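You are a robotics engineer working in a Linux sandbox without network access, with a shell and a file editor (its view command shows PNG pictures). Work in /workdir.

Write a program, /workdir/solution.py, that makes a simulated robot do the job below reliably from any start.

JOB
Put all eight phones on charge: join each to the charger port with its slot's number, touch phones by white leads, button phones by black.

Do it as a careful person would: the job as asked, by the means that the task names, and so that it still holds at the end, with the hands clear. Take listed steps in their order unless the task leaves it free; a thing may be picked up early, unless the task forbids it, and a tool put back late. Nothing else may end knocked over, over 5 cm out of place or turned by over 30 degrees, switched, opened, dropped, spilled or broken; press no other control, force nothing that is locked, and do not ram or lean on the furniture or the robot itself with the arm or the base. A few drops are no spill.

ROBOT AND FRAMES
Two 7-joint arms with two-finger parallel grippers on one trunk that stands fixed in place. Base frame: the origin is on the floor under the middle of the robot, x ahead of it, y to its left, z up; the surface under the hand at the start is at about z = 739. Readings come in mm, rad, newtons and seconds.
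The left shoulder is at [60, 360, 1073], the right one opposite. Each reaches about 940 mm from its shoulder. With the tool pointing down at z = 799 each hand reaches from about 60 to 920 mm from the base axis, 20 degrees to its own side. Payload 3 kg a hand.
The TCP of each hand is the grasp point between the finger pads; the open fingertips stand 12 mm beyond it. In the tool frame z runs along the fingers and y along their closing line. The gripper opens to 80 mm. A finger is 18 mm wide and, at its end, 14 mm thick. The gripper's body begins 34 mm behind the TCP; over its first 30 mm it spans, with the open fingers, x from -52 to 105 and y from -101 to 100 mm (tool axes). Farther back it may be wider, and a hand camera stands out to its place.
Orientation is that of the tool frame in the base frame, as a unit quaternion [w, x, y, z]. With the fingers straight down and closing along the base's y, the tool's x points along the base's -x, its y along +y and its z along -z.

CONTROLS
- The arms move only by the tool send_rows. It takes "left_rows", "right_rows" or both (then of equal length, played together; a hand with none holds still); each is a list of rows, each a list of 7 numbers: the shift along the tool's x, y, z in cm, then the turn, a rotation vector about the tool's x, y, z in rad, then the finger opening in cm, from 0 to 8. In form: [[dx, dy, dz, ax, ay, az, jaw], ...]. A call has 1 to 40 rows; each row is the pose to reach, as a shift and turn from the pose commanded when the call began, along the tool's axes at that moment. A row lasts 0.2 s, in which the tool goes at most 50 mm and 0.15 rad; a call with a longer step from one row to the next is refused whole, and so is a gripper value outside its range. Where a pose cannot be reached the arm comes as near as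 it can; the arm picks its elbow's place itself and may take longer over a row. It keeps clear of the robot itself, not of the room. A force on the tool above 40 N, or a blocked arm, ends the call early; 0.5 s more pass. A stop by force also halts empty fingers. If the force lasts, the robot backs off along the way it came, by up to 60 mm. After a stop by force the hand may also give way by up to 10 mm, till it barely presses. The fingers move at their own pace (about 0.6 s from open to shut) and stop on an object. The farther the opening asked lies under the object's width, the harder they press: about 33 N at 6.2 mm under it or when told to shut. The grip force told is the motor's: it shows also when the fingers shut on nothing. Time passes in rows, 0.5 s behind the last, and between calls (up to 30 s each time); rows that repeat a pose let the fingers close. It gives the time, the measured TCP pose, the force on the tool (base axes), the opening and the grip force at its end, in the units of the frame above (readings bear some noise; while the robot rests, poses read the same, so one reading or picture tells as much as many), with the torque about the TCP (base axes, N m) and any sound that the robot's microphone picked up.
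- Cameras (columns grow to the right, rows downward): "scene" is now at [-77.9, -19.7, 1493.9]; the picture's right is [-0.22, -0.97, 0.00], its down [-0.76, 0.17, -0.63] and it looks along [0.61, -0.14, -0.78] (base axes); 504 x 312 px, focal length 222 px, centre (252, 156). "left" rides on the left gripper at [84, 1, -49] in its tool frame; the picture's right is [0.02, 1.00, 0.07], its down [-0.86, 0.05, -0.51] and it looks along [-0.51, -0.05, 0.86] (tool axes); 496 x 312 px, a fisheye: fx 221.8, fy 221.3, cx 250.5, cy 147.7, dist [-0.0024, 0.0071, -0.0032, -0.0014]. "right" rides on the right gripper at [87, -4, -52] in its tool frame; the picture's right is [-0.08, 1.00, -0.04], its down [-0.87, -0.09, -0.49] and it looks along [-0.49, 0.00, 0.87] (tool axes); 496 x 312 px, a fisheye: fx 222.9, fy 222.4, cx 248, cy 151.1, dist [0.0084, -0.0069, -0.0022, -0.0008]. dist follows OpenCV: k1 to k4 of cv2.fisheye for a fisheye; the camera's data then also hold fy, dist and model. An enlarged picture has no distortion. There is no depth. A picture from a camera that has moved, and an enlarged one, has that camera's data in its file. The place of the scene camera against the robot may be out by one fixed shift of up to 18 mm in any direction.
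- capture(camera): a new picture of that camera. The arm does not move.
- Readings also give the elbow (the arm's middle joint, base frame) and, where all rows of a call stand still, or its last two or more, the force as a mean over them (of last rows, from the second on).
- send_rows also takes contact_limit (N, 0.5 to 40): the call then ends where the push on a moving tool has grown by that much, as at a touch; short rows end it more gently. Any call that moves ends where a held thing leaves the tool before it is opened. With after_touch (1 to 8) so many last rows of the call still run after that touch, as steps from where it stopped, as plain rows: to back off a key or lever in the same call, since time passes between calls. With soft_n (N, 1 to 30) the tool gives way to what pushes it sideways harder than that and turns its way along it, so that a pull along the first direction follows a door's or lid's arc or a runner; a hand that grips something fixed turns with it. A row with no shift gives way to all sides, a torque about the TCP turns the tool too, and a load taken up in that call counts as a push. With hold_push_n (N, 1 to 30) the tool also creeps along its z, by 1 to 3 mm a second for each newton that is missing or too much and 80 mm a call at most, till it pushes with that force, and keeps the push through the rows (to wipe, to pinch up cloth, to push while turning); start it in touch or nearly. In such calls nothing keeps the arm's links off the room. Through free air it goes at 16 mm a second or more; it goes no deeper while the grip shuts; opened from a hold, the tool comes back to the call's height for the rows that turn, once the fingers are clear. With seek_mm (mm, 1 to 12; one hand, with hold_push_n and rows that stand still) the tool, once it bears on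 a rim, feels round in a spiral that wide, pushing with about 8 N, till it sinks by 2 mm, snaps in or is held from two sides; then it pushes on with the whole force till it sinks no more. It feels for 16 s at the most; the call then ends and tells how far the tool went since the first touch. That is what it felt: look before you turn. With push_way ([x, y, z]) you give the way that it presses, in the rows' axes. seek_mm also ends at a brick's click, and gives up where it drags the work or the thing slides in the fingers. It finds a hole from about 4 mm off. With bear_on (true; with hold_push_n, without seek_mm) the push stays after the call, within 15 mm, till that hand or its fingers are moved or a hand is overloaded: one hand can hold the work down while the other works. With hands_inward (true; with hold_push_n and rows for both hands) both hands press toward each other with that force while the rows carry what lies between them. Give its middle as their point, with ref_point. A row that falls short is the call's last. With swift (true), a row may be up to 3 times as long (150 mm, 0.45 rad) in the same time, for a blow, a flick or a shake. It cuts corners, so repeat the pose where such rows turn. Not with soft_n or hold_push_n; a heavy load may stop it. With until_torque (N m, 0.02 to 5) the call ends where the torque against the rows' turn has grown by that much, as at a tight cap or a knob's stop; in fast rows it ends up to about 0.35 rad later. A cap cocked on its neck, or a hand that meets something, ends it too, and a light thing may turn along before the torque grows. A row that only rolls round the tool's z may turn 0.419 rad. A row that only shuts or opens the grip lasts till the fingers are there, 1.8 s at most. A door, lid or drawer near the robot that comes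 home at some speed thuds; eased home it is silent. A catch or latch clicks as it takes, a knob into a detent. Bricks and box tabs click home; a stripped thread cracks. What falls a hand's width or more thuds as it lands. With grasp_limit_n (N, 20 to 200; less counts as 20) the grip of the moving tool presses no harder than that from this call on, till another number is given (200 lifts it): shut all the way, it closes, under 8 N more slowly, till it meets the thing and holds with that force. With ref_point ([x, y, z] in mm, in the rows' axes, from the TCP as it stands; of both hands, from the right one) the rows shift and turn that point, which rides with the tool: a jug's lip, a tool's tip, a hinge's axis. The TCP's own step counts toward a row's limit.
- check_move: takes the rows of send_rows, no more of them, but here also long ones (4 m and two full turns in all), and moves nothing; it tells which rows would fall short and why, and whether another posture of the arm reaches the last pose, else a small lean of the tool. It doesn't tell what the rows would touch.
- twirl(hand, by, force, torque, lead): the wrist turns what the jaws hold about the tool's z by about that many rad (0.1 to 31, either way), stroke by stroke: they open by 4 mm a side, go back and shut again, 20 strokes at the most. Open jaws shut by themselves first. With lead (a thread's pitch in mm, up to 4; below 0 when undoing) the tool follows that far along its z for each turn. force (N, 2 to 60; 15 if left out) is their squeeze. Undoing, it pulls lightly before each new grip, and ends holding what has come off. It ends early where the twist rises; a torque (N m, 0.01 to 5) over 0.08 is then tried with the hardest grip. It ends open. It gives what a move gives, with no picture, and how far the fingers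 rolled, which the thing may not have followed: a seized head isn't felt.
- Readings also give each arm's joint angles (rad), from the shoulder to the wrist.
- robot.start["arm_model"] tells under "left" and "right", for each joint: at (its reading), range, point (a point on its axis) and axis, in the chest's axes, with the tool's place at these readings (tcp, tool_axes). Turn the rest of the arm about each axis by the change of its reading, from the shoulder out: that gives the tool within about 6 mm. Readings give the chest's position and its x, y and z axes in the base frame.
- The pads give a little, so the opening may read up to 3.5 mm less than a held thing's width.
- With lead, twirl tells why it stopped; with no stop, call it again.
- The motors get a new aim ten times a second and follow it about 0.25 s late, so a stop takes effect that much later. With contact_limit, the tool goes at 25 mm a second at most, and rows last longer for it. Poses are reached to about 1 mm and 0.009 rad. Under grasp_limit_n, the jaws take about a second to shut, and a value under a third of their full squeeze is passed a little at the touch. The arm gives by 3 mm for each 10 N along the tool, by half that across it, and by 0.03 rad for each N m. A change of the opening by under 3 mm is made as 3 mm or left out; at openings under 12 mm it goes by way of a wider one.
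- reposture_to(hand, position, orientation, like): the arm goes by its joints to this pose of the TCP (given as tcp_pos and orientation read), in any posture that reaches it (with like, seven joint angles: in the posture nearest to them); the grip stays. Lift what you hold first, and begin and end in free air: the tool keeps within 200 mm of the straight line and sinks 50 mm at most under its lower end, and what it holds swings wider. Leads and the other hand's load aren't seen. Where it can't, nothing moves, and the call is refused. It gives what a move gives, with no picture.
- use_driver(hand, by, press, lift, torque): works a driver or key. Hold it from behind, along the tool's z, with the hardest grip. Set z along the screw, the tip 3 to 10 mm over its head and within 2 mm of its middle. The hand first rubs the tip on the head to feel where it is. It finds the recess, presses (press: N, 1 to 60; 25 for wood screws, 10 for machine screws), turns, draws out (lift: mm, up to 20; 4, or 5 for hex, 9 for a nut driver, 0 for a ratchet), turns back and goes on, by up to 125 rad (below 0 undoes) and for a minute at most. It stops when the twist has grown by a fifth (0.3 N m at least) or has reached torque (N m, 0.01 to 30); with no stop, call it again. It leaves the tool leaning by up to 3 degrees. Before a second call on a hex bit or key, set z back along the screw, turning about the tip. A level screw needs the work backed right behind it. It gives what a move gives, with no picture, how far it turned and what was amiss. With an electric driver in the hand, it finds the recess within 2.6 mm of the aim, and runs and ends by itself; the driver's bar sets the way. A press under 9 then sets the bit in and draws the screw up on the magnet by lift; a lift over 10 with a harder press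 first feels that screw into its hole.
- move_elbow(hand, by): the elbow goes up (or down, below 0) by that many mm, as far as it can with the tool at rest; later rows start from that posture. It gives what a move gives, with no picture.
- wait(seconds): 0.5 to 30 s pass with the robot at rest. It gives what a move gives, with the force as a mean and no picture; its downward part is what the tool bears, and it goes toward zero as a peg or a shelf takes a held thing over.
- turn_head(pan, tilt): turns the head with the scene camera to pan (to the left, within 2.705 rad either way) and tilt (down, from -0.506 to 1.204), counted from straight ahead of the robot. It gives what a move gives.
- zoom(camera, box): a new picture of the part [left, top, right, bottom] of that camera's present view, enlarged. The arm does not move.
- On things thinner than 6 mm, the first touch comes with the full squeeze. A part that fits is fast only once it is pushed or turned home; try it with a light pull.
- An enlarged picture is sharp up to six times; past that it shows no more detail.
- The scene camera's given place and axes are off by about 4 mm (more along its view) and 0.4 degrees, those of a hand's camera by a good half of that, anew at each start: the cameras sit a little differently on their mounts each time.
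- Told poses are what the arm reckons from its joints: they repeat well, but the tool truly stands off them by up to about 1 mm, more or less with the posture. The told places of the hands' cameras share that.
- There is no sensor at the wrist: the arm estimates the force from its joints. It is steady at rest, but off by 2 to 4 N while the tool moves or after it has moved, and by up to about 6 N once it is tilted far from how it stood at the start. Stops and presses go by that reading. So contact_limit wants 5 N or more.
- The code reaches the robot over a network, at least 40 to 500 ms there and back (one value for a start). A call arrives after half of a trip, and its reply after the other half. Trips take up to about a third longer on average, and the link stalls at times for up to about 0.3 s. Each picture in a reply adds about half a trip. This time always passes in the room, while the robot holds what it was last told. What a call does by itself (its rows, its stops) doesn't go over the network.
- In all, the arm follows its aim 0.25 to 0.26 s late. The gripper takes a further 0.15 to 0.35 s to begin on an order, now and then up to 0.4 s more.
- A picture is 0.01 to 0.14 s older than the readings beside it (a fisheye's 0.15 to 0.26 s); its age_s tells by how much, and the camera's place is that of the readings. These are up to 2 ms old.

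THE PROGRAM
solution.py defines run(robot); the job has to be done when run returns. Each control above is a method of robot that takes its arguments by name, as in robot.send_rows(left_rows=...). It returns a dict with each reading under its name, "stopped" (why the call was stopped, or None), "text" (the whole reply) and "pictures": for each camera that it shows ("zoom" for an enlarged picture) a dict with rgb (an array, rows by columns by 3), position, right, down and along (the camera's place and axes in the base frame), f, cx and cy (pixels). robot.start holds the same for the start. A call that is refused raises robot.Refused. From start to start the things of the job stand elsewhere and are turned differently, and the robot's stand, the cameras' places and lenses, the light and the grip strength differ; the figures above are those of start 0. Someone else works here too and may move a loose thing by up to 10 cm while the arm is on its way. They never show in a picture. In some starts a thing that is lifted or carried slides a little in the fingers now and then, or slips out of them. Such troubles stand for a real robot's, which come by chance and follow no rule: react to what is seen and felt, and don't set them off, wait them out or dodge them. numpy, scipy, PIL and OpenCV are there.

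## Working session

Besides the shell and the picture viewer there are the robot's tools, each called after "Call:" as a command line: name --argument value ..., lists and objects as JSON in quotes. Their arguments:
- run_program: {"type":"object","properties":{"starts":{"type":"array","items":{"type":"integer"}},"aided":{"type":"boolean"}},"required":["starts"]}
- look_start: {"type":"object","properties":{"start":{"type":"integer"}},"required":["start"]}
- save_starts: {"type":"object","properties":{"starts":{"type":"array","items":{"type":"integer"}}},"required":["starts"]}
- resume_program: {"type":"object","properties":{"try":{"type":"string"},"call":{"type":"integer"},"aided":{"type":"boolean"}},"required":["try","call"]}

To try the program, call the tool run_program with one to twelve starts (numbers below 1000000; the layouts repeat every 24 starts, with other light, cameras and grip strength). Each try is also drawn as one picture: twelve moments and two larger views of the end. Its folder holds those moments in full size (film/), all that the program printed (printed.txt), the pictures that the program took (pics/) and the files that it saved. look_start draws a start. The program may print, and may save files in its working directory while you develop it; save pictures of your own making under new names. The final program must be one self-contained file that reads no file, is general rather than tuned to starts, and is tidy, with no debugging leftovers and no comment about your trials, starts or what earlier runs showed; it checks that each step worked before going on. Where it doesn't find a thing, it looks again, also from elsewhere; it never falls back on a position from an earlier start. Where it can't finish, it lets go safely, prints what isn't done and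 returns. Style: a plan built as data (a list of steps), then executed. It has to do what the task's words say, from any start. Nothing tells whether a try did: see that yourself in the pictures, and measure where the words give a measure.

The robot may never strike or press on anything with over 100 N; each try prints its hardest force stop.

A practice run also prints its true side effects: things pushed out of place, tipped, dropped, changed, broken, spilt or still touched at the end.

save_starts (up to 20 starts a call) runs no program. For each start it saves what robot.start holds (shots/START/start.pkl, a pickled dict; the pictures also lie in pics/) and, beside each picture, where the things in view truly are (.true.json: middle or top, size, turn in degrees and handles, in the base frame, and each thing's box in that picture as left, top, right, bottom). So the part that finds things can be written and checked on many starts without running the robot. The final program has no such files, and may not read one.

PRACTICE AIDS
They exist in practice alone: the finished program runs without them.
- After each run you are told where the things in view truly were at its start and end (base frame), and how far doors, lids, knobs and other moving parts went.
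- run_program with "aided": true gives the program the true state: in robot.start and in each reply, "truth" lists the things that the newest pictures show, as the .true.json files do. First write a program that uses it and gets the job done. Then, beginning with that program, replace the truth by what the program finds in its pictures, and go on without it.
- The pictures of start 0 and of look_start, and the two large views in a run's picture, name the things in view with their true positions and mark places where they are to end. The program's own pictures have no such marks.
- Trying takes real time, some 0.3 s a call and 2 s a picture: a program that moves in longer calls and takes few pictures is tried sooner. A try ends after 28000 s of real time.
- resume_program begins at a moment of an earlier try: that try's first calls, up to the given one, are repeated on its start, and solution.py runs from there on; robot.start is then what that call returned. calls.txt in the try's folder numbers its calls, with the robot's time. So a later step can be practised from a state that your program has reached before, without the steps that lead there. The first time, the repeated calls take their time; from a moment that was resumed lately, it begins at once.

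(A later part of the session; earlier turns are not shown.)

```bash
cd /workdir && cat parts/70_handle.py
```

```text
# ---------------------------------------------------------------- seeing a plug

def outermost(width, thick, radius, way):
    """The point of a rounded cross-section that lies farthest in a direction."""
    return np.sign(way) * vec(0, width / 2 - radius, thick / 2 - radius) + radius * way


def plug_edges(kind, eyes, whole=True):
    """The outlines (n, m, 2, 3) of a plug, or of its front, from the eyes (n, 3), all in its own frame."""
    toward = unit(eyes * (0, 1, 1))
    aside = np.cross(toward, EX)
    body, pin = (kind.width, kind.thick, BODY_ROUND), (kind.pin_width, kind.pin_thick, kind.pin_round)
    tip = np.subtract(pin, kind.pin_round * vec(1, 1, 0.5))
    tip_ridge = outermost(*tip, toward) * np.sign(kind.pin - eyes[:, :1]) + kind.pin * EX
    front_ridge = np.where(eyes[:, :1] > 0, outermost(*pin, toward), outermost(*body, toward))
    back_ridge = outermost(*body, toward) - BODY_ROUND * toward - BODY * EX
    edges = []
    for way in (aside, -aside):
        side, pin_side = outermost(*body, way), outermost(*pin, way)
        edges += [(side - near * EX, side - far * EX)
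                  for near, far in ((1, 4), (4, 7), (7, 12), (12, 17), (17, 22))[:5 if whole else 2]]
        edges += [(pin_side + x * EX, pin_side + (x + 0.33 * kind.pin) * EX) for x in kind.pin * vec(0.22, 0.55)]
        edges += [(tip_ridge, outermost(*tip, way) + kind.pin * EX),
                  (front_ridge, np.where(eyes[:, :1] > 0, pin_side, side))]
        edges += [(back_ridge, side - BODY_ROUND * way - BODY * EX),
                  (2.65 * way - (BODY + 2) * EX, 2.3 * way - (BODY + SLEEVE - 1) * EX)] * whole
    return np.moveaxis(np.array(edges), 2, 0)


def fit_plug(views, kind, pose, limits, front_only=()):
    """The plug's pose near a given one, and how well it shows; some views may show its front only.

    The limits are shifts along its axes and turns about them, counted at the middle of its body.
    """
    def poses(values):
        axes = pose[1] @ turn(values[:, 3:] * (0, 1, 1)) @ turn(values[:, 3:] * (1, 0, 0))
        return pose[0] + (values[:, :3] - BODY / 2 * EX) @ pose[1].T + BODY / 2 * axes[..., 0], axes

    def outline(view, values):
        places, axes = poses(values)
        eyes = ((view.place - places)[:, None] @ axes)[:, 0]
        edges = plug_edges(kind, eyes, view not in front_only)
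        return places[:, None, None] + edges @ np.swapaxes(axes, 1, 2)[:, None]

    values, score = fit_outline(views, outline, limits, limits[:2].max())
    found = tuple(part[0] for part in poses(values[None]))
    note("fit", views[0].picture["call"], kind.width, score, values[:3], np.degrees(values[3:]))  # dev
    keep(f"fit{views[0].picture['call']}" if pose[1][2, 0] < -0.8 else f"lie{kind.width:.0f}_{views[0].picture['call']}", (*views, kind.width, found, pose, limits))  # dev
    return found, score


def recognise(views, plug, *stages):
    """The lying plug that the views show near a supposed one, fitted within ever closer limits, and how well."""
    fits = []
    for kind in (CHARGER_PLUG, PHONE_PLUGS[plug.colour]):
        place, axes = plug.pose
        for limits in stages:
            (place, axes), score = fit_plug(views, kind, (vec(*place[:2], 6.5), axes), limits)
        yaw, pitch, roll = Rotation.from_matrix(axes).as_euler("ZYX")
        fits.append((Plug(kind, plug.colour, place, yaw, plug.likeness, pitch, roll), score))
    best = max(fits, key=lambda fit: fit[1])[0]; note("identify" if len(stages) == 1 else "lies", plug.colour, plug.kind.width, plug.likeness, "is", best.kind.width, *[f[1] for f in fits], best.place, np.degrees([best.yaw, best.pitch, best.roll]))  # dev
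    return max(fits, key=lambda fit: fit[1] + 0.005 * (fit[0].kind is plug.kind))


def look_closer(arm, plug, above):
    """The plug as it shows from two places above it."""
    forward, aside = (unit(axis * (1, 1, 0)) for axis in above[1].T[:2])
    shifts = [-55 * forward + 25 * aside, -55 * forward - 25 * aside, 45 * aside, -45 * aside, 45 * forward]
    views = []
    for pose in next((pair for pair in ([shifted(above, shift), above] for shift in shifts)
                      if arm.can_follow(pair, 12)), [above]):
        if not arm.follow([pose], jaw=70):
            raise Setback("the hand met something above the plug")
        views.append(arm.look(plug.at(-9), 36))
    plug, score = recognise(views, plug, vec(7, 6, 3.3, 1.57, 0.2, 0.15), vec(2, 2, 3.3, 1.57, 0.25, 0.06))
    if score < 0.3:
        raise Setback("the plug is not where it was")
    return plug


# ---------------------------------------------------------------- taking hold of a lead

PADS_GIVE = 0.5
SHORT_END = 115.0   # a lead held farther behind its plug hangs down by both ends
AT_WALL = 190.0
# Turn and lift of a hand that takes a plug by its front and leaves the rest of it to the other hand.
FLAT_STANCES = [(0, -0.1), (np.pi, 0), (0, 0.25), (np.pi, -0.25), (0, 0.45)]
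EDGE_STANCES = [(0, -0.3), (0, -0.1)]


def finger_drop(tool):
    """How far the fingers reach under the TCP."""
    return 12 * abs(tool[2, 2]) + 9 * abs(tool[2, 0])


@dataclass
class Hold:
    """A place to take a lead, so far behind the root of a plug's pin; yaw is the way toward its tip.

    With a jaw of 0 the shut fingers come down beside the cord, to rake it along.
    """
    plug: Plug
    behind: float
    centre: np.ndarray
    yaw: float
    skew: float
    lift: float
    jaw: float

    def tool(self, turned, lift):
        return attitude(self.yaw + self.skew + turned, lift)

    def pose(self, centre=None, turned=0.0):
        tool = self.tool(turned, self.lift)
        centre = self.centre if centre is None else centre
        return vec(*(centre - 5 * tool[:, 2])[:2], finger_drop(tool)), tool

    @property
    def opening(self):
        return [raised(self.pose(), 100), self.pose()]

    def litter(self, chart):
        """How much of any lead lies where the fingers come down."""
        return chart.littered(self.centre, self.yaw + self.skew, (-10, 11), (self.jaw / 2 - 1, self.jaw / 2 + 15))

    def has_room(self, obstacles):
        return hand_gap(self.pose(), obstacles, self.jaw) > 4

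    def snags(self, crossings):
        """Whether a lead that lies across would catch in the cord's bend as this one is lifted."""
        return any(min(self.behind, FOLD) - 35 < behind < max(self.behind, FOLD) + 35 for behind in crossings)


def front_holds(chart, plug, obstacles):
    holds = [Hold(plug, 5 * abs(lift) - 2.5, plug.at(2.5 - 5 * abs(lift)), plug.yaw, skew, lift, plug.kind.width + 9)
             for skew, lift in (EDGE_STANCES if plug.on_edge else FLAT_STANCES)]
    note("front", plug.kind.width, plug.place, np.degrees(plug.yaw), [(h.litter(chart), round(hand_gap(h.pose(), obstacles))) for h in holds])  # dev
    return [hold for hold in holds if hold.litter(chart) < 10 and hold.has_room(obstacles)]


def any_holds(chart, plug, obstacles):
    """The places on a plug and its cord where the hand has room, each with its drawback."""
    cord = chart.cord(plug)
    grips = [(60, Hold(plug, 11, plug.at(-11), plug.yaw, 0, 0, plug.kind.width + 9))]
    for i in range(12, 94, 2):
        behind, yaw = 4 * i, bearing(cord[i - 2] - cord[i + 2])
        if chart.read(chart.clutter, cord[i - 2:i + 3]).min() < 0.5:
            continue
        alone = chart.littered(cord[i], yaw, (-14, 15), (0.5, 9), plug) < 12
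        for skew in span(0.75, 0.25) if alone and behind < 280 else ():
            jaw = 17 + 22 * abs(np.tan(skew))
            drawback = 100 + 2 * jaw + (behind if behind <= SHORT_END else 160 + 1.5 * abs(behind - FOLD))
            grips.append((drawback, Hold(plug, behind, cord[i], yaw, skew, 0, jaw)))
        if AT_WALL < cord[i, 0] < cord[int(FOLD / 2) - i, 0] - 15 and abs(np.sin(yaw)) > 0.7:
            inside = cord[i] + (12 + 14 * abs(np.cos(yaw))) * EX
            grips.append((400 + 0.3 * abs(behind - FOLD), Hold(plug, FOLD, inside, np.pi, 0, 0, 0)))
    holds = []
    for drawback, grip in grips:
        litter = grip.litter(chart)
        for lift in (0, 0.25, -0.25, -0.45) if litter < (130 if grip.behind < BODY else 10 if grip.jaw else 40) else ():
            holds += [(drawback + 2 * litter + abs(lift) * (100 + 400 * abs(grip.skew)),
                       replace(grip, skew=grip.skew + flip, lift=lift)) for flip in (0, np.pi)]
    return [(drawback, hold) for drawback, hold in holds if hold.has_room(obstacles)]


def check_grip(arm, kind=None):
    """Make sure that the fingers hold a plug of that kind, or else any part of a lead."""
    least, most = (kind.thick - 1.8, np.hypot(kind.width, kind.thick)) if kind else (0.4, 19)
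    if not least < arm.opening < most:
        raise Setback("the fingers do not hold what they should")


def close_on(arm, kind=None):
    arm.glide(jaw=0, rest=2)
    note("closed", arm.name, kind and kind.width, arm.opening, arm.reading("finger_force"), arm.force)  # dev
    check_grip(arm, kind)


def reach_and_close(arm, poses, jaw, kind=None):
    """Go along the poses and shut the fingers on a plug, or else draw back."""
    arm.glide(jaw=jaw, rest=3)
    try:
        if not arm.follow(poses[1:], pace=5, contact_limit=10):
            raise Setback("the fingers met something on their way to the plug")
        close_on(arm, kind)
    except Setback:
        arm.glide(jaw=jaw, rest=2)
        arm.follow(poses[-2::-1])
        raise


def take_hold(arm, hold, kind=None):
    """From above a hold, feel the way down to the bench and shut the fingers; returns how high they stand."""
    if hold.behind < BODY:
        plug = hold.plug = look_closer(arm, hold.plug, raised(hold.pose(), 70))
        hold.centre, hold.yaw, hold.jaw = plug.at(-hold.behind), plug.yaw, plug.kind.width + 9
        if kind not in (None, plug.kind):
            raise Setback("the plug is of another kind")
    pose = hold.pose()
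    arm.glide(jaw=hold.jaw, rest=3)
    if arm.follow([raised(pose, 30), raised(pose, 20), raised(pose, 12)]):
        arm.follow([raised(pose, -6)], pace=1.0, contact_limit=6)
    rise = arm.measured()[0][2] - pose[0][2] + (0.7 if hold.behind < BODY else 0.3)
    note("touch", rise, arm.force)  # dev
    if rise > 6.5:
        raise Setback("the fingers met something above the bench")
    arm.follow([raised(pose, rise)])
    if hold.jaw:
        close_on(arm, kind)
    return rise


def carry(arm, stops, kind=None):
    """Take what the fingers hold through poses or postures."""
    for stop in stops:
        if isinstance(stop, tuple):
            arrived = arm.follow([stop])
        else:
            arrived = arm.swing(stop) or not arm.reply["stopped"] and arm.follow([arm.linkage.pose(stop)])
        if not arrived:
            raise Setback("the hand was stopped with the lead")
        if "pop" in arm.reply.get("heard", ""):
            raise Setback("the lead was pulled out of its port")
        if np.linalg.norm(arm.force) > 9: note("FORCE", arm.force)  # dev
        check_grip(arm, kind)


def release(arm):
    """Open the fingers, then spread them so that no cord stays on their pads, and draw them up."""
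    arm.glide(jaw=min(max(arm.opening + 10, 20), 80), rest=2)
    arm.glide(arm.position + 10 * EZ)
    room = gap(placed(HAND[FINGERS], arm.position, arm.tool), HAND[FINGERS, 3], FIXTURES)
    arm.glide(jaw=np.clip(10 + 2 * room, arm.jaw, 80), rest=3)
    arm.glide(vec(*arm.position[:2], max(arm.position[2], 112)), pace=30)


def put_down(arm, places):
    """Take the lead by some places to a spot on the bench and let go of it, or else where the hand is."""
    note("PUT DOWN", arm.name, arm.opening, places[-1])  # dev
    in_front = vec(min(arm.position[0], -70), arm.position[1], max(arm.position[2], 150))
    try:
        arm.other.park()
        for turned in (0, 0.8, -0.8, 1.6, -1.6):
            tool = turn(EZ * turned) @ plumb(arm.tool)
            low = places[-1] + 38 * EZ, tool
            chain = arm.onward([(in_front, plumb(arm.tool)), *((place, tool) for place in places[:-1])],
                               [raised(low, 70), low])
            if chain:
                return carry(arm, [*chain, low])
    finally:
        release(arm)


# ---------------------------------------------------------------- from hand to hand

SLANT = 0.6   # of the right hand's fingers against the plug, so that its cord passes the gripper
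IN_HAND = turn(EY * SLANT) @ vec(-2, 0, 25), turn(EY * SLANT) @ np.column_stack([EZ, -EY, EX])


def meetings(place):
    """Poses in which a plug can pass from the left hand to the right, with its cord hanging between them."""
    between = turn(EX * (np.pi / 2 - SLANT) / 2) @ np.column_stack([-EZ, EX, -EY])
    return [(place + ahead * EX, turn(EY * tilt) @ between) for tilt in (0.9, 1.15, 0.65, -0.7) for ahead in (0, 25)]


def drawn_back(pose):
    return shifted(pose, -70 * pose[1][:, 2])


def taking(meeting):
    """The right hand's way to a plug that is held out: square to its face, which keeps the cord behind the fingers."""
    pose = holding(meeting, IN_HAND)
    return [shifted(pose, 60 * meeting[1][:, 2]), pose]


def roll_in_grip(plug, opening):
    """How a plug is rolled between the fingers: mostly flat or on edge, but it may jam by its corners."""
    kind, rolls = plug.kind, np.radians(span(90, 3))
    across = np.column_stack([0 * rolls, np.cos(rolls), np.sin(rolls)])
    widths = 2 * np.sum(outermost(kind.width, kind.thick, BODY_ROUND, across) * across, 1)
    doubts = (((widths - PADS_GIVE - opening) / 0.4) ** 2 + (np.sin(rolls - plug.roll) / 0.3) ** 2
              + 4 * (np.abs(np.sin(2 * rolls)) > 0.01))
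    return 0.0 if kind.pin_round else rolls[doubts.argmin()]


def held_pose(plug, tool_pose, roll=0.0):
    """The pose in the tool frame that a lying plug takes when the fingers shut on it."""
    place, axes = relative(plug.pose, tool_pose)
    along = unit(axes[:, 0] * (1, 0, 1))
    squared = np.column_stack([along, EY, np.cross(along, EY)])
    return place * (1, 0, 1), squared @ turn(EX * roll)


def offers(hold, held, start, place):
    """Ways for the left hand from a hold, by a start, to a meeting; each with the plug's pose there."""
    tool = hold.tool(0, 0)
    for meeting in meetings(place):
        sides = [holding((meeting[0], meeting[1] @ turn(EX * roll)), held) for roll in (0, np.pi)]
        offer = max(sides, key=lambda pose: pose[1][:, 2] @ (meeting[1][:, 2] - 0.5 * EZ))
        taker = [ball(*sphere) for sphere in zip(placed(HAND, *holding(meeting, IN_HAND)), HAND[:, 3])]
        least = wrapped(bearing(plumb(offer[1])[:, 0]) - bearing(tool[:, 0]))
        for turned in (least, least - np.copysign(2 * np.pi, least)) if hand_gap(offer, taker[16:]) > 5 else ():
            through = [(start + share * (meeting[0] - start), turn(EZ * share * turned) @ tool)
                       for share in np.linspace(0, 1, 4)]
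            yield Way(hold.opening, through, [offer, drawn_back(offer)]), meeting


def hold_out(arm, hold, start, place):
    """From above a plug, take it by its front and hold it out at a meeting; returns its pose there."""
    kind = hold.plug.kind
    take_hold(arm, hold, kind)
    held = held_pose(hold.plug, arm.measured(), roll_in_grip(hold.plug, arm.opening))
    if roll_in_grip(hold.plug, arm.opening): note("ROLLED", np.degrees(roll_in_grip(hold.plug, arm.opening)))  # dev
    carry(arm, hold.opening[:1], kind)
    for way, meeting in offers(hold, held, start, place):
        chain = arm.onward(way.through, way.ending)
        if chain and len(arm.other.postures(taking(meeting))):
            carry(arm, chain, kind)
            note("offered", meeting[0], arm.opening, arm.joints)  # dev
            return meeting
    raise Setback("the hands can't meet")


def take_over(arm, kind, meeting, way_on):
    """Take the plug from the other hand; returns the postures that lead to the ending of its way on."""
    giver, opening = arm.other, taking(meeting)
    chain = begin(arm, Way(opening, [(meeting[0], plumb(opening[0][1])), *way_on.through], way_on.ending))
    reach_and_close(arm, opening, kind.width + 14, kind)
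    giver.glide(jaw=giver.opening + 10, rest=2)
    giver.follow([drawn_back((giver.position, giver.tool))])
    giver.park()
    return chain


# ---------------------------------------------------------------- plugging in

UPRIGHT = np.column_stack([-EZ, -EY, -EX])
PROBES = [(0, 0), (0, 0), (0, 0), (1.3, 0), (-1.3, 0), (0, 1.2), (0, -1.2), (2.6, 0), (-2.6, 0)]
HOVER = 7.0


def poised(mouth, kind, held, depth=0.0):
    """The tool's pose that has the plug upright with its tip that deep in the mouth."""
    roll = np.arctan2(held[1][1, 2], -held[1][1, 1]) if kind.pin_round else 0
    return holding((mouth + (kind.pin - depth) * EZ, UPRIGHT @ turn(EX * roll)), held)


def way_in(mouth, kind):
    """The right hand's last poses, down to the seat."""
    stops = [(-25, 30, 95), (-18, 3, 45), (-18, 3, 14)] if kind is CHARGER_PLUG else [(-25, 0, 60), (-5, 0, 15)]
    return [shifted(poised(mouth, kind, IN_HAND), stop) for stop in [*stops, -kind.pin * EZ]]


def watch(arm, mouth):
    """Put the left hand where its camera sees a mouth from the side."""
    for azimuth in (1.4, 1.5, 1.25):
        toward = -np.cos(0.45) * heading(azimuth) - np.sin(0.45) * EZ
        across = unit(np.cross(toward, EZ))
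        upright = np.column_stack([across, np.cross(toward, across), toward])
        stands = [holding((mouth - distance * toward, upright @ turn(EZ * roll)), (arm.lens_place, arm.lens_axes))
                  for distance in (320, 400) for roll in np.pi + vec(0, 0.8, -0.8, 1.6, -1.6)]
        for stand in stands:
            if arm.travel(arm.postures([stand], WITH_CORDS + [row + ball(0 * EZ, 25) for row in arm.other.bulk()])):
                note("watch", azimuth, stand[0], arm.joints)  # dev
                return
    raise Setback("the left hand can't watch the plug go in")


class Insertion:
    """The right hand seats the plug that it holds, guided by the cameras of both hands."""

    def __init__(self, arm, kind, mouth):
        self.arm, self.kind, self.mouth = arm, kind, mouth
        self.held = IN_HAND
        self.camera_errors = np.zeros((2, 3))
        self.background = self.side_view()

    @property
    def tip(self):
        place, axes = nested(self.arm.measured(), self.held)
        return place + self.kind.pin * axes[:, 0]

    @property
    def sunk(self):
        return self.mouth[2] - self.tip[2]

    def poise(self, depth, aside=(0, 0), pace=2):
        self.arm.follow([poised(self.mouth + vec(*aside, 0), self.kind, self.held, depth)], pace=pace)

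    def side_view(self):
        return self.arm.other.look(self.mouth + vec(-6, 0, 16), 38)

    def sight(self, reach):
        """See how the plug stands to the mouth, and take that as the way it is held; False if it doesn't show."""
        views = [self.arm.look((self.mouth + self.tip) / 2 + 12 * EZ, 33), self.side_view()]
        for view, error, most in zip(views, self.camera_errors, (1.3, 2.8)):
            if self.sunk < -4:
                found, score = find_rim(view, self.mouth, self.kind.rim, most, most)
                ray = unit(self.mouth - view.place)
                miss = np.cross(ray, np.cross(found - self.mouth, ray))
                error[:] = miss if score > 0.45 and np.linalg.norm(miss) < most else error
                note("  mouth", miss, score)  # dev
            view.place = view.place - error
        views[1].take_away(self.background)
        usual = reach * vec(1, 0.5, 1, 0.12 * (self.arm.opening > self.kind.width), 0.03, 0.015)
        pose, score = None, 0.0
        for limits in [usual, usual * (1.6, 1, 2, 1, 3.3, 1)][:1 + (reach > 3)]:
            fit = fit_plug(views, self.kind, nested(self.arm.measured(), self.held), limits, views[1:])
            if fit[1] > max(0.28, score + 0.02):
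                pose, score = fit
        if pose:
            self.held = relative(pose, self.arm.measured())
        return bool(pose)

    def push_on(self, most, travel):
        """Push down step by step till the force reads that much; True once the plug snaps home."""
        arm = self.arm
        for _ in range(int(travel / 2.5)):
            if "snap" in arm.heard or arm.force[2] > most or not arm.glide(arm.position - 2.5 * EZ, pace=1.5):
                break
            note("  push", self.sunk, arm.force, arm.opening)  # dev
        return "snap" in arm.heard

    def rock(self):
        """Tip a jammed plug a little each way, till it slips on; True if it snaps home."""
        arm, sunk = self.arm, self.sunk
        position, tool = arm.position, arm.tool
        pivot = self.tip + position - arm.measured()[0]
        for axis in (EY, -EY, EX, -EX, 0 * EZ):
            tilt = turn(0.045 * axis)
            arm.follow([(pivot + tilt @ (position - pivot), tilt @ tool)], rest=1)
            note("  rock", axis, self.sunk, arm.force)  # dev
            if "snap" in arm.heard or self.sunk > sunk + 1.5:
                break
        return "snap" in arm.heard

    def sweep(self, way):
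        """Skim the tip over the port, to push aside a cord that lies across it."""
        for depth, aside in ((-14, (-20 * way, 12)), (-0.7, (-20 * way, 12)), (-0.7, (7 * way, 2.5))):
            self.poise(depth, aside, pace=5)

    def probe(self, aside):
        """Lower the plug and push, harder once it has entered; True if it snaps home."""
        arm, pin = self.arm, self.kind.pin
        self.poise(-1.9, aside)
        aim = 2 * vec(*aside) - (self.tip - self.mouth)[:2]
        self.poise(-1.3, aim)
        unloaded = arm.force[2]
        self.poise(5, aim, pace=1.5)
        note("  probe", aside, self.sunk, arm.force - unloaded * EZ, self.tip - self.mouth)  # dev
        snapped = self.push_on(unloaded + 13, pin + 10) or self.sunk > 1.2 and (
            self.push_on(unloaded + 18, pin + 5) or self.rock() or self.push_on(unloaded + 27, pin))
        if snapped: note("SEATED", self.kind.width, aside, self.sunk, arm.force[2] - unloaded, self.tip - self.mouth)  # dev
        arm.glide(vec(*arm.position[:2], arm.measured()[0][2]), pace=4)
        return snapped

    def loosen(self):
        """Open the fingers just clear of the plug, away from its neighbour."""
        arm = self.arm
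        arm.glide(arm.position + 0.7 * EY, jaw=max(arm.opening + 3.3, 12.2), rest=2)

    def press_home(self):
        """Press on the back of a plug that stands part of the way in."""
        arm = self.arm
        note("PRESS HOME", self.sunk)  # dev
        above = self.tip + (self.kind.pin + BODY + 2) * EZ - arm.tool @ vec(9, 0, 12)
        self.loosen()
        arm.glide(vec(*arm.position[:2], above[2]), above, pace=5)
        arm.glide(jaw=6.2, rest=3)
        snapped = self.push_on(arm.force[2] + 29, self.kind.pin + 14)
        arm.glide(above, pace=5)
        return snapped

    def hover(self):
        """See how the plug is held and bring it over the mouth; False if the hand can't seat it as it is held."""
        arm, crowded = self.arm, self.kind is CHARGER_PLUG
        self.sight(7)
        place, tool = poised(self.mouth, self.kind, self.held, 0.6 * self.kind.pin)
        if place[2] - finger_drop(tool) < self.mouth[2] or (
                np.linalg.norm(rotvec_of(arm.tool.T @ tool)) > 0.25 and not arm.can_follow([(place, tool)], -3)):
            note("ASKEW", place, rotvec_of(arm.tool.T @ tool))  # dev
            return False
        if crowded and self.tip[0] < self.mouth[0] - 8:
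            self.poise(-HOVER, (-18, 2.5), pace=6)
        self.poise(-HOVER, (0, 2.5 * crowded), pace=6)
        self.sight(2.5)
        return True

    def seat(self):
        """From in front of the mouth, bring the plug in; True if it snaps home."""
        arm, pin = self.arm, self.kind.pin
        arm.heard = ""
        for attempt, aside in enumerate(PROBES):
            check_grip(arm)
            if not self.hover():
                break
            if attempt and self.kind is CHARGER_PLUG:
                self.sweep(1 if attempt % 2 else -1)
            if self.probe(aside):
                return True
            felt = self.sunk
            if (self.sight(5) and max(pin / 2, 3.5) < self.sunk < min(felt + 2, pin + 1)
                    and np.linalg.norm((self.tip - self.mouth)[:2]) < 3):
                return self.press_home()
            note("  no snap, sunk", felt, self.sunk, self.tip - self.mouth)  # dev
            arm.glide(arm.position + (HOVER + max(felt, self.sunk)) * EZ, pace=2)
        return False

    def let_go(self):
        """Lift the fingers off the plug, spread them so that its cord falls free, and straighten the hand."""
        arm = self.arm
        self.loosen()
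        arm.glide(arm.position + 26 * EZ, pace=8)
        for jaw in (38, 59, 80):
            arm.glide(arm.position + 10 * EY * (self.kind is CHARGER_PLUG), jaw=jaw, rest=1)
        position, tool = arm.position, arm.tool
        arm.follow([(position + shift, turn(EY * angle) @ tool)
                    for shift, angle in (((-6, 0, 45), 0.2), ((-40, 0, 110), 0.45))])


def pull_out(arm, port):
    """Draw a plug out of its port by its sleeve."""
    sleeve = port + vec(-3, 0, BODY + 14), attitude(np.pi, 0)
    opening = [shifted(sleeve, shift) for shift in ((-50, 0, 120), (-26, 0, 20), (-26, 0, 0), (0, 0, 0))]
    note("UNPLUG")  # dev
    arm.other.park()
    if not arm.travel(arm.postures(opening)):
        raise Setback("the hand finds no way to the port")
    reach_and_close(arm, opening, 15)
    arm.follow([raised(sleeve, 24)], pace=2)
    if "pop" in arm.heard:
        carry(arm, opening[:1])
    else:
        release(arm)


def plug_in(arm, kind, chain, mouth):
    """Carry the plug in the right hand to a mouth and seat it there."""
    *approach, near, _ = way_in(mouth, kind)
    carry(arm, [*chain, *approach], kind)
    watch(arm.other, mouth)
    insertion = Insertion(arm, kind, mouth)
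    carry(arm, [near], kind)
    seated = insertion.seat()
    if seated or arm.jaw:
        with suppress(Setback):
            arm.other.park()
        insertion.let_go()
    else:
        arm.follow([near, *approach[::-1]])
    if not seated:
        raise Setback("the plug does not go in")
```

```bash
cd /workdir && cat parts/80_job.py
```

```text
# ---------------------------------------------------------------- the ways of a lead

HANGING = 435.0   # a lead held this high hangs clear of the bench
LANE_END = 400.0


def spots(xs, ys):
    return list(grid(xs, ys, [0]).reshape(-1, 3))


def lifted_clear(hold):
    """Where the hand goes to lift a lead off the bench, away from the rack."""
    x, y, _ = hold.centre
    return vec(np.clip(x, -70, 180), y if x < -40 else np.sign(y) * max(abs(y), 270), HANGING - min(hold.behind, 160))


def to_port(port, far_end):
    """The right hand's way to set the hanging lead's end down by a spot and lay the lead toward the port."""
    ending = way_in(port, CHARGER_PLUG)
    hang = far_end + vec(-40, 35, HANGING), attitude(-2.3, 0)
    middle = vec(-70, (hang[0][1] + 2 * ending[0][0][1]) / 3, 200), attitude(-2.5, 0)
    return Way([], [hang, hang, raised(hang, -95), middle], ending)


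def to_socket(socket, start):
    ending = way_in(socket, PHONE_PLUGS["white" if socket[0] > 128 else "black"])
    middle = vec(-20, (start[1] + socket[1]) / 2, ending[0][0][2])
    return Way([], [(middle, attitude(np.pi, -0.2))], ending)


def laying_out(hold, side, spot):
    """Ways to lift a lead clear and lay it along the bench, with its plug on a spot and its cord toward one side."""
    high = lifted_clear(hold)
    if hold.behind > SHORT_END:
        yaw, hang, last = hold.plug.yaw, spot + vec(0, 15 * side, high[2]), spot + 140 * side * EY
    else:
        yaw, last = hold.yaw, spot + side * min(hold.behind, 60) * EY
        hang = vec(np.clip(spot[0], -90, 0), side * (min(side * spot[1] + 280, LANE_END) - 70), high[2])
    corner = vec(-70, high[1], high[2]) if side * hang[1] < 200 else (high + hang) / 2
    behind_rack = [raised(hold.pose(), 220)] * int(hold.centre[0] > 150 and abs(hold.centre[1]) < 270)
    least = wrapped(-side * np.pi / 2 - yaw)
    for turned in (least, least - np.copysign(2 * np.pi, least))[:1 + (abs(least) > 2)]:
        aloft = [(place, hold.tool(share * turned, 0)) for place, share in zip((high, corner, hang), (0, 0.5, 1))]
        end = hold.pose(last, turned)
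        yield Way(hold.opening, [*behind_rack, *aloft, aloft[-1], raised(aloft[-1], -75)], [raised(end, 60), end])


def shifting(hold, spot, yaw):
    """The way to lay a plugged lead's free end on a spot."""
    end = hold.pose(spot - hold.behind * heading(yaw), wrapped(yaw - hold.yaw))
    return Way(hold.opening, [], [raised(end, 70), end])


def along_bench(hold, places, height):
    path = [raised(hold.pose(place), height) for place in (hold.centre, *places)]
    return Way(hold.opening, [], [*hold.opening, *path], drags=True)


def dragging(hold):
    """Ways to draw a lead over the bench, from the wall into the open."""
    for y in np.sign(hold.centre[1]) * vec(400, 370):
        places = [vec(x, y, 0) for x in (min(hold.centre[0], 235), 150 - 0.7 * hold.behind)]
        yield along_bench(hold, places, 1.5 if hold.jaw else 0)


def sliding(hold, chart):
    """Ways to slide a lead out from under others, to where the bench is clearest."""
    cord, others = chart.cord(hold.plug), cv2.GaussianBlur(chart.others(hold.plug), (0, 0), 10)
    weights = 1 + 2 * (np.abs(4 * np.arange(len(cord)) - FOLD) < 50)

    def cost(shift):
        there = cord + shift
        astray = ((there[:, 0] > AT_WALL) | (there[:, 0] < -150) | (np.abs(there[:, 1]) > 430)
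                  | (gap(there[:, None], 0, [*CHARGER, RACK]) < 10))
        return weights @ (10 * chart.read(others, there) + astray) + np.linalg.norm(shift) / 20

    shifts = [length * heading(angle) for length in (70, 120) for angle in np.arange(12) * np.pi / 6]
    return [along_bench(hold, [hold.centre + shift], 10) for shift in sorted(shifts, key=cost)]


# ---------------------------------------------------------------- the job

class Job:
    def __init__(self, robot):
        self.robot = robot
        self.arms = self.left, self.right = Arm(robot, "left"), Arm(robot, "right")
        self.left.other, self.right.other = self.right, self.left
        self.random = np.random.default_rng(0)
        self.sockets = SOCKETS
        self.in_port = {}      # port number: the spot to which its lead's end was laid
        self.in_phone = set()
        self.lane = None       # the latest chart of the left side
        self.tried = []        # the spots and holds used for the present lead
        self.laid = None       # where a plug was last laid, on top of all others
        self.other_ends = []   # where the other leads' phone plugs lay when the present lead was taken

    def clear_view(self):
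        for arm in self.arms:
            if not arm.swing(PARKED):
                raise Setback(f"the {arm.name} arm can't be parked")

    def find_station(self):
        find_station(self.robot, self.arms)

    def calibrate(self):
        self.sockets = calibrate(self.arms)

    @property
    def obstacles(self):
        """What is in the way of a hand at the bench, with the plugs that stand in the charger."""
        return FIXTURES + [box(PORTS[n] - (12, 10, 0), PORTS[n] + (12, 10, 60)) for n in self.in_port]

    def meeting_place(self, least, most, height):
        """A place in front of the charger, as near to the robot's middle as y may be."""
        origin, axes = self.left.frame
        middle = (vec(origin[0] - 120, -30, 0) - origin) @ axes
        return vec(-120, np.clip(middle[1], least, most), height)

    def wear(self, spot, reach=60):
        """How often places near this one have been tried in vain."""
        return sum(max(0, 1 - np.linalg.norm((spot - earlier)[:2]) / reach) for earlier in self.tried)

    def charts(self, colour, stands):
        """Charts from one stand after another, each given with its side of the bench."""
        return filter(None, (survey(self.arms, side, stand, colour) for side, stand in stands))

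    def reach_for(self, arms, holds, ways):
        """Bring an arm above the first hold from which it can go one of its ways."""
        for hold in holds:
            able = [arm for arm in sorted(arms, key=lambda arm: -arm.side * hold.centre[1])
                    if len(arm.postures(hold.opening))]
            for arm, way, *plans in best_plans((arm, way) for way in islice(ways(hold), 4) for arm in able):
                arm.other.park()
                chain = arm.set_out(way, *plans)
                if chain:
                    self.tried.append(hold.centre)
                    note("reach", arm.name, hold.plug.colour, hold.plug.kind.width, hold.centre, np.degrees(hold.yaw), "hold", hold.behind, hold.skew, hold.lift, "to", way.ending[-1][0])  # dev
                    return arm, hold, way, chain
        return None, None, None, None

    def crossings(self, chart, plug):
        """Where other leads may lie on a loose one; none count once it has been moved four times."""
        if self.laid is not None:
            nearest = min(chart.chargers + chart.ends, key=lambda other: np.linalg.norm(other.place - self.laid))
            if np.linalg.norm(plug.place - self.laid) < min(120, 50 + np.linalg.norm(nearest.place - self.laid)):
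                return []
        found = chart.crossings(plug) if len(self.tried) < 8 else []  # dev
        if len(found): note("CROSSED", plug.place, found[0], found[-1])  # dev
        return chart.crossings(plug) if len(self.tried) < 8 else []

    def move_lead(self, chart, crossings, laying):
        """Take the lead of one of the plugs, each given with its crossings, and lay it elsewhere; returns where."""
        def snags(hold):
            return hold.snags(crossings[hold.plug])

        def ways(hold):
            if hold.behind > BODY and hold.centre[0] > AT_WALL:
                return dragging(hold)
            return sliding(hold, chart) if snags(hold) and len(self.tried) < 3 else laying(hold)

        rated = [(drawback + snags(hold) * (250 + 1.5 * abs(hold.behind - FOLD))
                  + 150 * self.wear(hold.centre, 30) + self.random.uniform(0, 15), hold)
                 for plug in crossings for drawback, hold in any_holds(chart, plug, self.obstacles)]
        holds = [hold for _, hold in sorted(rated, key=lambda pair: pair[0])]
        arm, hold, way, chain = self.reach_for(self.arms, holds[:20] + holds[20:100:4], ways)
        if not arm:
            note("NOROOM", len(holds))  # dev
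            return None
        note("move_lead", arm.name, hold.plug.colour, hold.plug.kind.width, "drag" * way.drags, "rake" * (not hold.jaw))  # dev
        rise = take_hold(arm, hold)
        if way.drags:
            arm.follow([raised(pose, rise) for pose in way.ending[2:]], pace=12)
        else:
            carry(arm, [hold.opening[0], *chain, raised(way.ending[-1], 16)])
            arm.follow([raised(way.ending[-1], rise + 2)], pace=3, contact_limit=8)
        release(arm)
        place = nested(way.ending[-1], relative(hold.plug.pose, hold.pose()))[0] * (1, 1, 0)
        self.laid = None if way.drags or snags(hold) else place
        self.tried.append(way.ending[-1][0])
        return place

    def pass_and_plug_in(self, chart, plug, place, mouth, way_on):
        """Take a plug as it lies, pass it to the right hand and seat it; False if it can't be taken so."""
        def start(hold):
            return lifted_clear(hold) if plug.kind is CHARGER_PLUG else hold.opening[0][0]

        def ways(hold):
            held = held_pose(plug, hold.pose(), plug.on_edge * np.pi / 2)
            return (way for way, _ in offers(hold, held, start(hold), place))

        arm, hold, _, _ = self.reach_for([self.left], front_holds(chart, plug, self.obstacles), ways)
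        if arm:
            meeting = hold_out(self.left, hold, start(hold), place)
            plug_in(self.right, plug.kind, take_over(self.right, plug.kind, meeting, way_on), mouth)
        return bool(arm)

    def end_spots(self, number, chart, plug, farthest):
        """Spots for the free end of the lead with this plug, up to so far beside a port, the best first."""
        port = PORTS[number]

        def cost(spot):
            nearer = farthest - (spot - port)[1]
            confusion = sum(np.linalg.norm(spot - other) < 55 for other in self.other_ends)
            crowding = chart.littered(spot, np.pi / 2, (-40, 50), (0.5, 45), plug)
            return nearer / 150 + abs(spot[0] + 80 + nearer / 4) / 70 + confusion + crowding / 400 + self.wear(spot)

        return sorted(spots([-110, -95, -80, -55], port[1] + np.arange(farthest, 69, -26)), key=cost)

    def loose_plugs(self, colour):
        """Charts with plugs of loose leads, charger plugs if any show. The left side is cleared first."""
        def hopeful(plugs):
            return sorted((plug for plug in plugs if self.wear(plug.place, 20) < 2), key=lambda plug: plug.place[0])

        stands = [OVER_SIDE if colour == "white" and not self.tried else OVER_LANE, OVER_BACK, OVER_SIDE]
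        for chart in self.charts(colour, [(side, stand) for stand in stands for side in (1, -1)]):
            self.lane = chart if chart.side > 0 else self.lane
            if hopeful(chart.ends) and not hopeful(chart.chargers):
                others = self.charts(colour, [(chart.side, OVER_BACK)])
                chart = next((other for other in others if hopeful(other.chargers)), chart)
            for plugs in filter(None, (hopeful(chart.chargers), hopeful(chart.ends))):
                yield chart, plugs

    def lay_ready(self, chart, crossings):
        """Move one of the leads to where the left hand can take its plug; False if no hand has room."""
        first = next(iter(crossings))
        side = 1 if first.place[1] > -60 else -1

        def cost(spot):
            hands = [(spot + vec(0, -15, 12), attitude(np.pi / 2 + spring, 0)) for spring in (-0.6, 0, 0.6)]
            cramped = sum(hand_gap(hand, self.obstacles) < 20 for hand in hands)
            return (cramped / 2 + abs(spot[1] - 190) / 400 + abs(spot[0] + 80) / 100 + self.wear(spot)
                    + (self.lane or chart).littered(spot, np.pi / 2, (-35, 36), (0.5, 40), first) / 300)

        best = sorted(spots([-115, -85], [30, 90, 150, 210]) + spots([-50, 0][:1 + side], [215]), key=cost)[:3]
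        return self.move_lead(
            chart, crossings, lambda hold: (way for spot in best for way in laying_out(hold, side, spot))) is not None

    def leave_port(self, number):
        """Withdraw the right hand the way it came, so that a cord that it takes along falls on the bench."""
        self.left.park()
        hang = to_port(PORTS[number], self.in_port[number]).through[0]
        self.right.travel(self.right.postures([hang]))

    def take_to_port(self, number, chart, plug):
        """Plug a loose lead into a port; False if its plug can't be taken as it lies."""
        port, own_end = PORTS[number], chart.partner(plug)
        self.other_ends = [end.place for end in chart.ends if end is not own_end]
        far_end = self.end_spots(number, chart, plug, 200)[0]
        note("far end", far_end)  # dev
        if self.pass_and_plug_in(chart, plug, self.meeting_place(20, 200, HANGING), port, to_port(port, far_end)):
            self.in_port[number], self.tried, self.laid = far_end, [], None
            self.leave_port(number)
        return number in self.in_port

    def plug_charger(self, number):
        for _ in range(5):
            for chart, plugs in self.loose_plugs(COLOURS[number]):
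                crossings = {plug: self.crossings(chart, plug) for plug in plugs}
                ready = [plug for plug in plugs if plug.kind is CHARGER_PLUG and chart.side > 0
                         and self.wear(plug.place, 10) <= 1 and min(crossings[plug], default=CORD) > FOLD + 35]
                if any(self.take_to_port(number, chart, plug) for plug in ready):
                    return
                if self.lay_ready(chart, crossings):
                    break
            else:
                break
        raise Setback(f"no {COLOURS[number]} lead could be laid ready")

    def free_end(self, number):
        """A chart with the phone plug of the lead in that port, if it shows."""
        port, expected = PORTS[number], self.in_port[number]
        for chart in self.charts(COLOURS[number], [(1, OVER_LANE), (1, OVER_SIDE), (-1, OVER_LANE)]):
            taken = [chart.partner(plug) for plug in chart.chargers]
            taken += [end for end in chart.ends for place in self.other_ends if np.linalg.norm(end.place - place) < 8]
            merits = {end: end.likeness + 0.1 * unit(end.place - port) @ heading(end.yaw)
                      - np.linalg.norm(end.place - expected) / 4000
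                      for end in chart.ends if end not in taken and np.linalg.norm(end.place - port) < CORD + 30}
            if merits and len(chart.ends) > len(chart.chargers) - (chart.side > 0):
                return chart, max(merits, key=merits.get)
        return None, None

    def plug_phone(self, number):
        port, socket = PORTS[number], self.sockets[number]
        place = self.meeting_place(port[1] - 100, port[1] + 170, 230)
        for _ in range(4):
            chart, plug = self.free_end(number)
            if not plug or self.wear(plug.place, 20) > 2.5:
                break
            note("free end", plug.place, np.degrees(plug.yaw), "off", plug.place - self.in_port[number])  # dev
            if (self.wear(plug.place, 10) <= 1
                    and self.pass_and_plug_in(chart, plug, place, socket, to_socket(socket, place))):
                return self.in_phone.add(number)
            best = self.end_spots(number, chart, plug, 278)[:3]
            laid = self.move_lead(chart, {plug: []},
                                  lambda hold: (shifting(hold, spot, bearing(spot - port)) for spot in best))
            if laid is None:
                break
            self.in_port[number] = laid
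        pull_out(self.right, port)
        raise Setback("the lead's free end could not be taken")

    def connect(self, number):
        try:
            if number not in self.in_port:
                self.plug_charger(number)
                snapshot(self, self.index)  # dev
            self.plug_phone(number)
            self.tried, self.laid = [], None
            self.robot.zoom(camera="scene", box=[170, 80, 334, 200])  # dev
        except Setback as setback:
            note("SETBACK", setback)  # dev
            if "pop" in self.left.heard + self.right.heard:
                self.in_port.pop(number, None)
            self.left.heard = self.right.heard = ""
            self.free_hands(number)
            raise

    def free_hands(self, number):
        """Lay down what a hand still holds, with the lead stretched out."""
        for arm in self.arms:
            if arm.jaw == 0 and arm.opening > 0.4 and arm.position[2] > 40:
                spot = vec(-85, 150, 0)
                with suppress(Setback):
                    put_down(arm, [self.in_port[number]] if number in self.in_port
                             else [spot + vec(0, 200 * arm.side, HANGING), spot])
            elif arm.jaw == 0 or arm.position[2] < 100:
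                release(arm)

    def withdraw(self):
        for arm in self.arms:
            arm.park()
        self.robot.zoom(camera="scene", box=[190, 90, 314, 190])  # dev


PLAN = [("clear_view",), ("find_station",), ("calibrate",),
        *(("connect", number) for number in range(8, 0, -1)),
        ("withdraw",)]
TRIES = 6


def run(robot):
    robot, job, first = dev_start(robot)  # dev
    for job.index, (name, *arguments) in list(enumerate(PLAN))[first:]:
        for attempt in range(TRIES):
            note("STEP", name, *arguments)  # dev
            snapshot(job, job.index)  # dev
            try:
                getattr(job, name)(*arguments)
                break
            except Setback as setback:
                note("setback", setback)  # dev
        else:
            print("Not done:", name, *arguments)
            if name != "connect":
                return job.withdraw()
```

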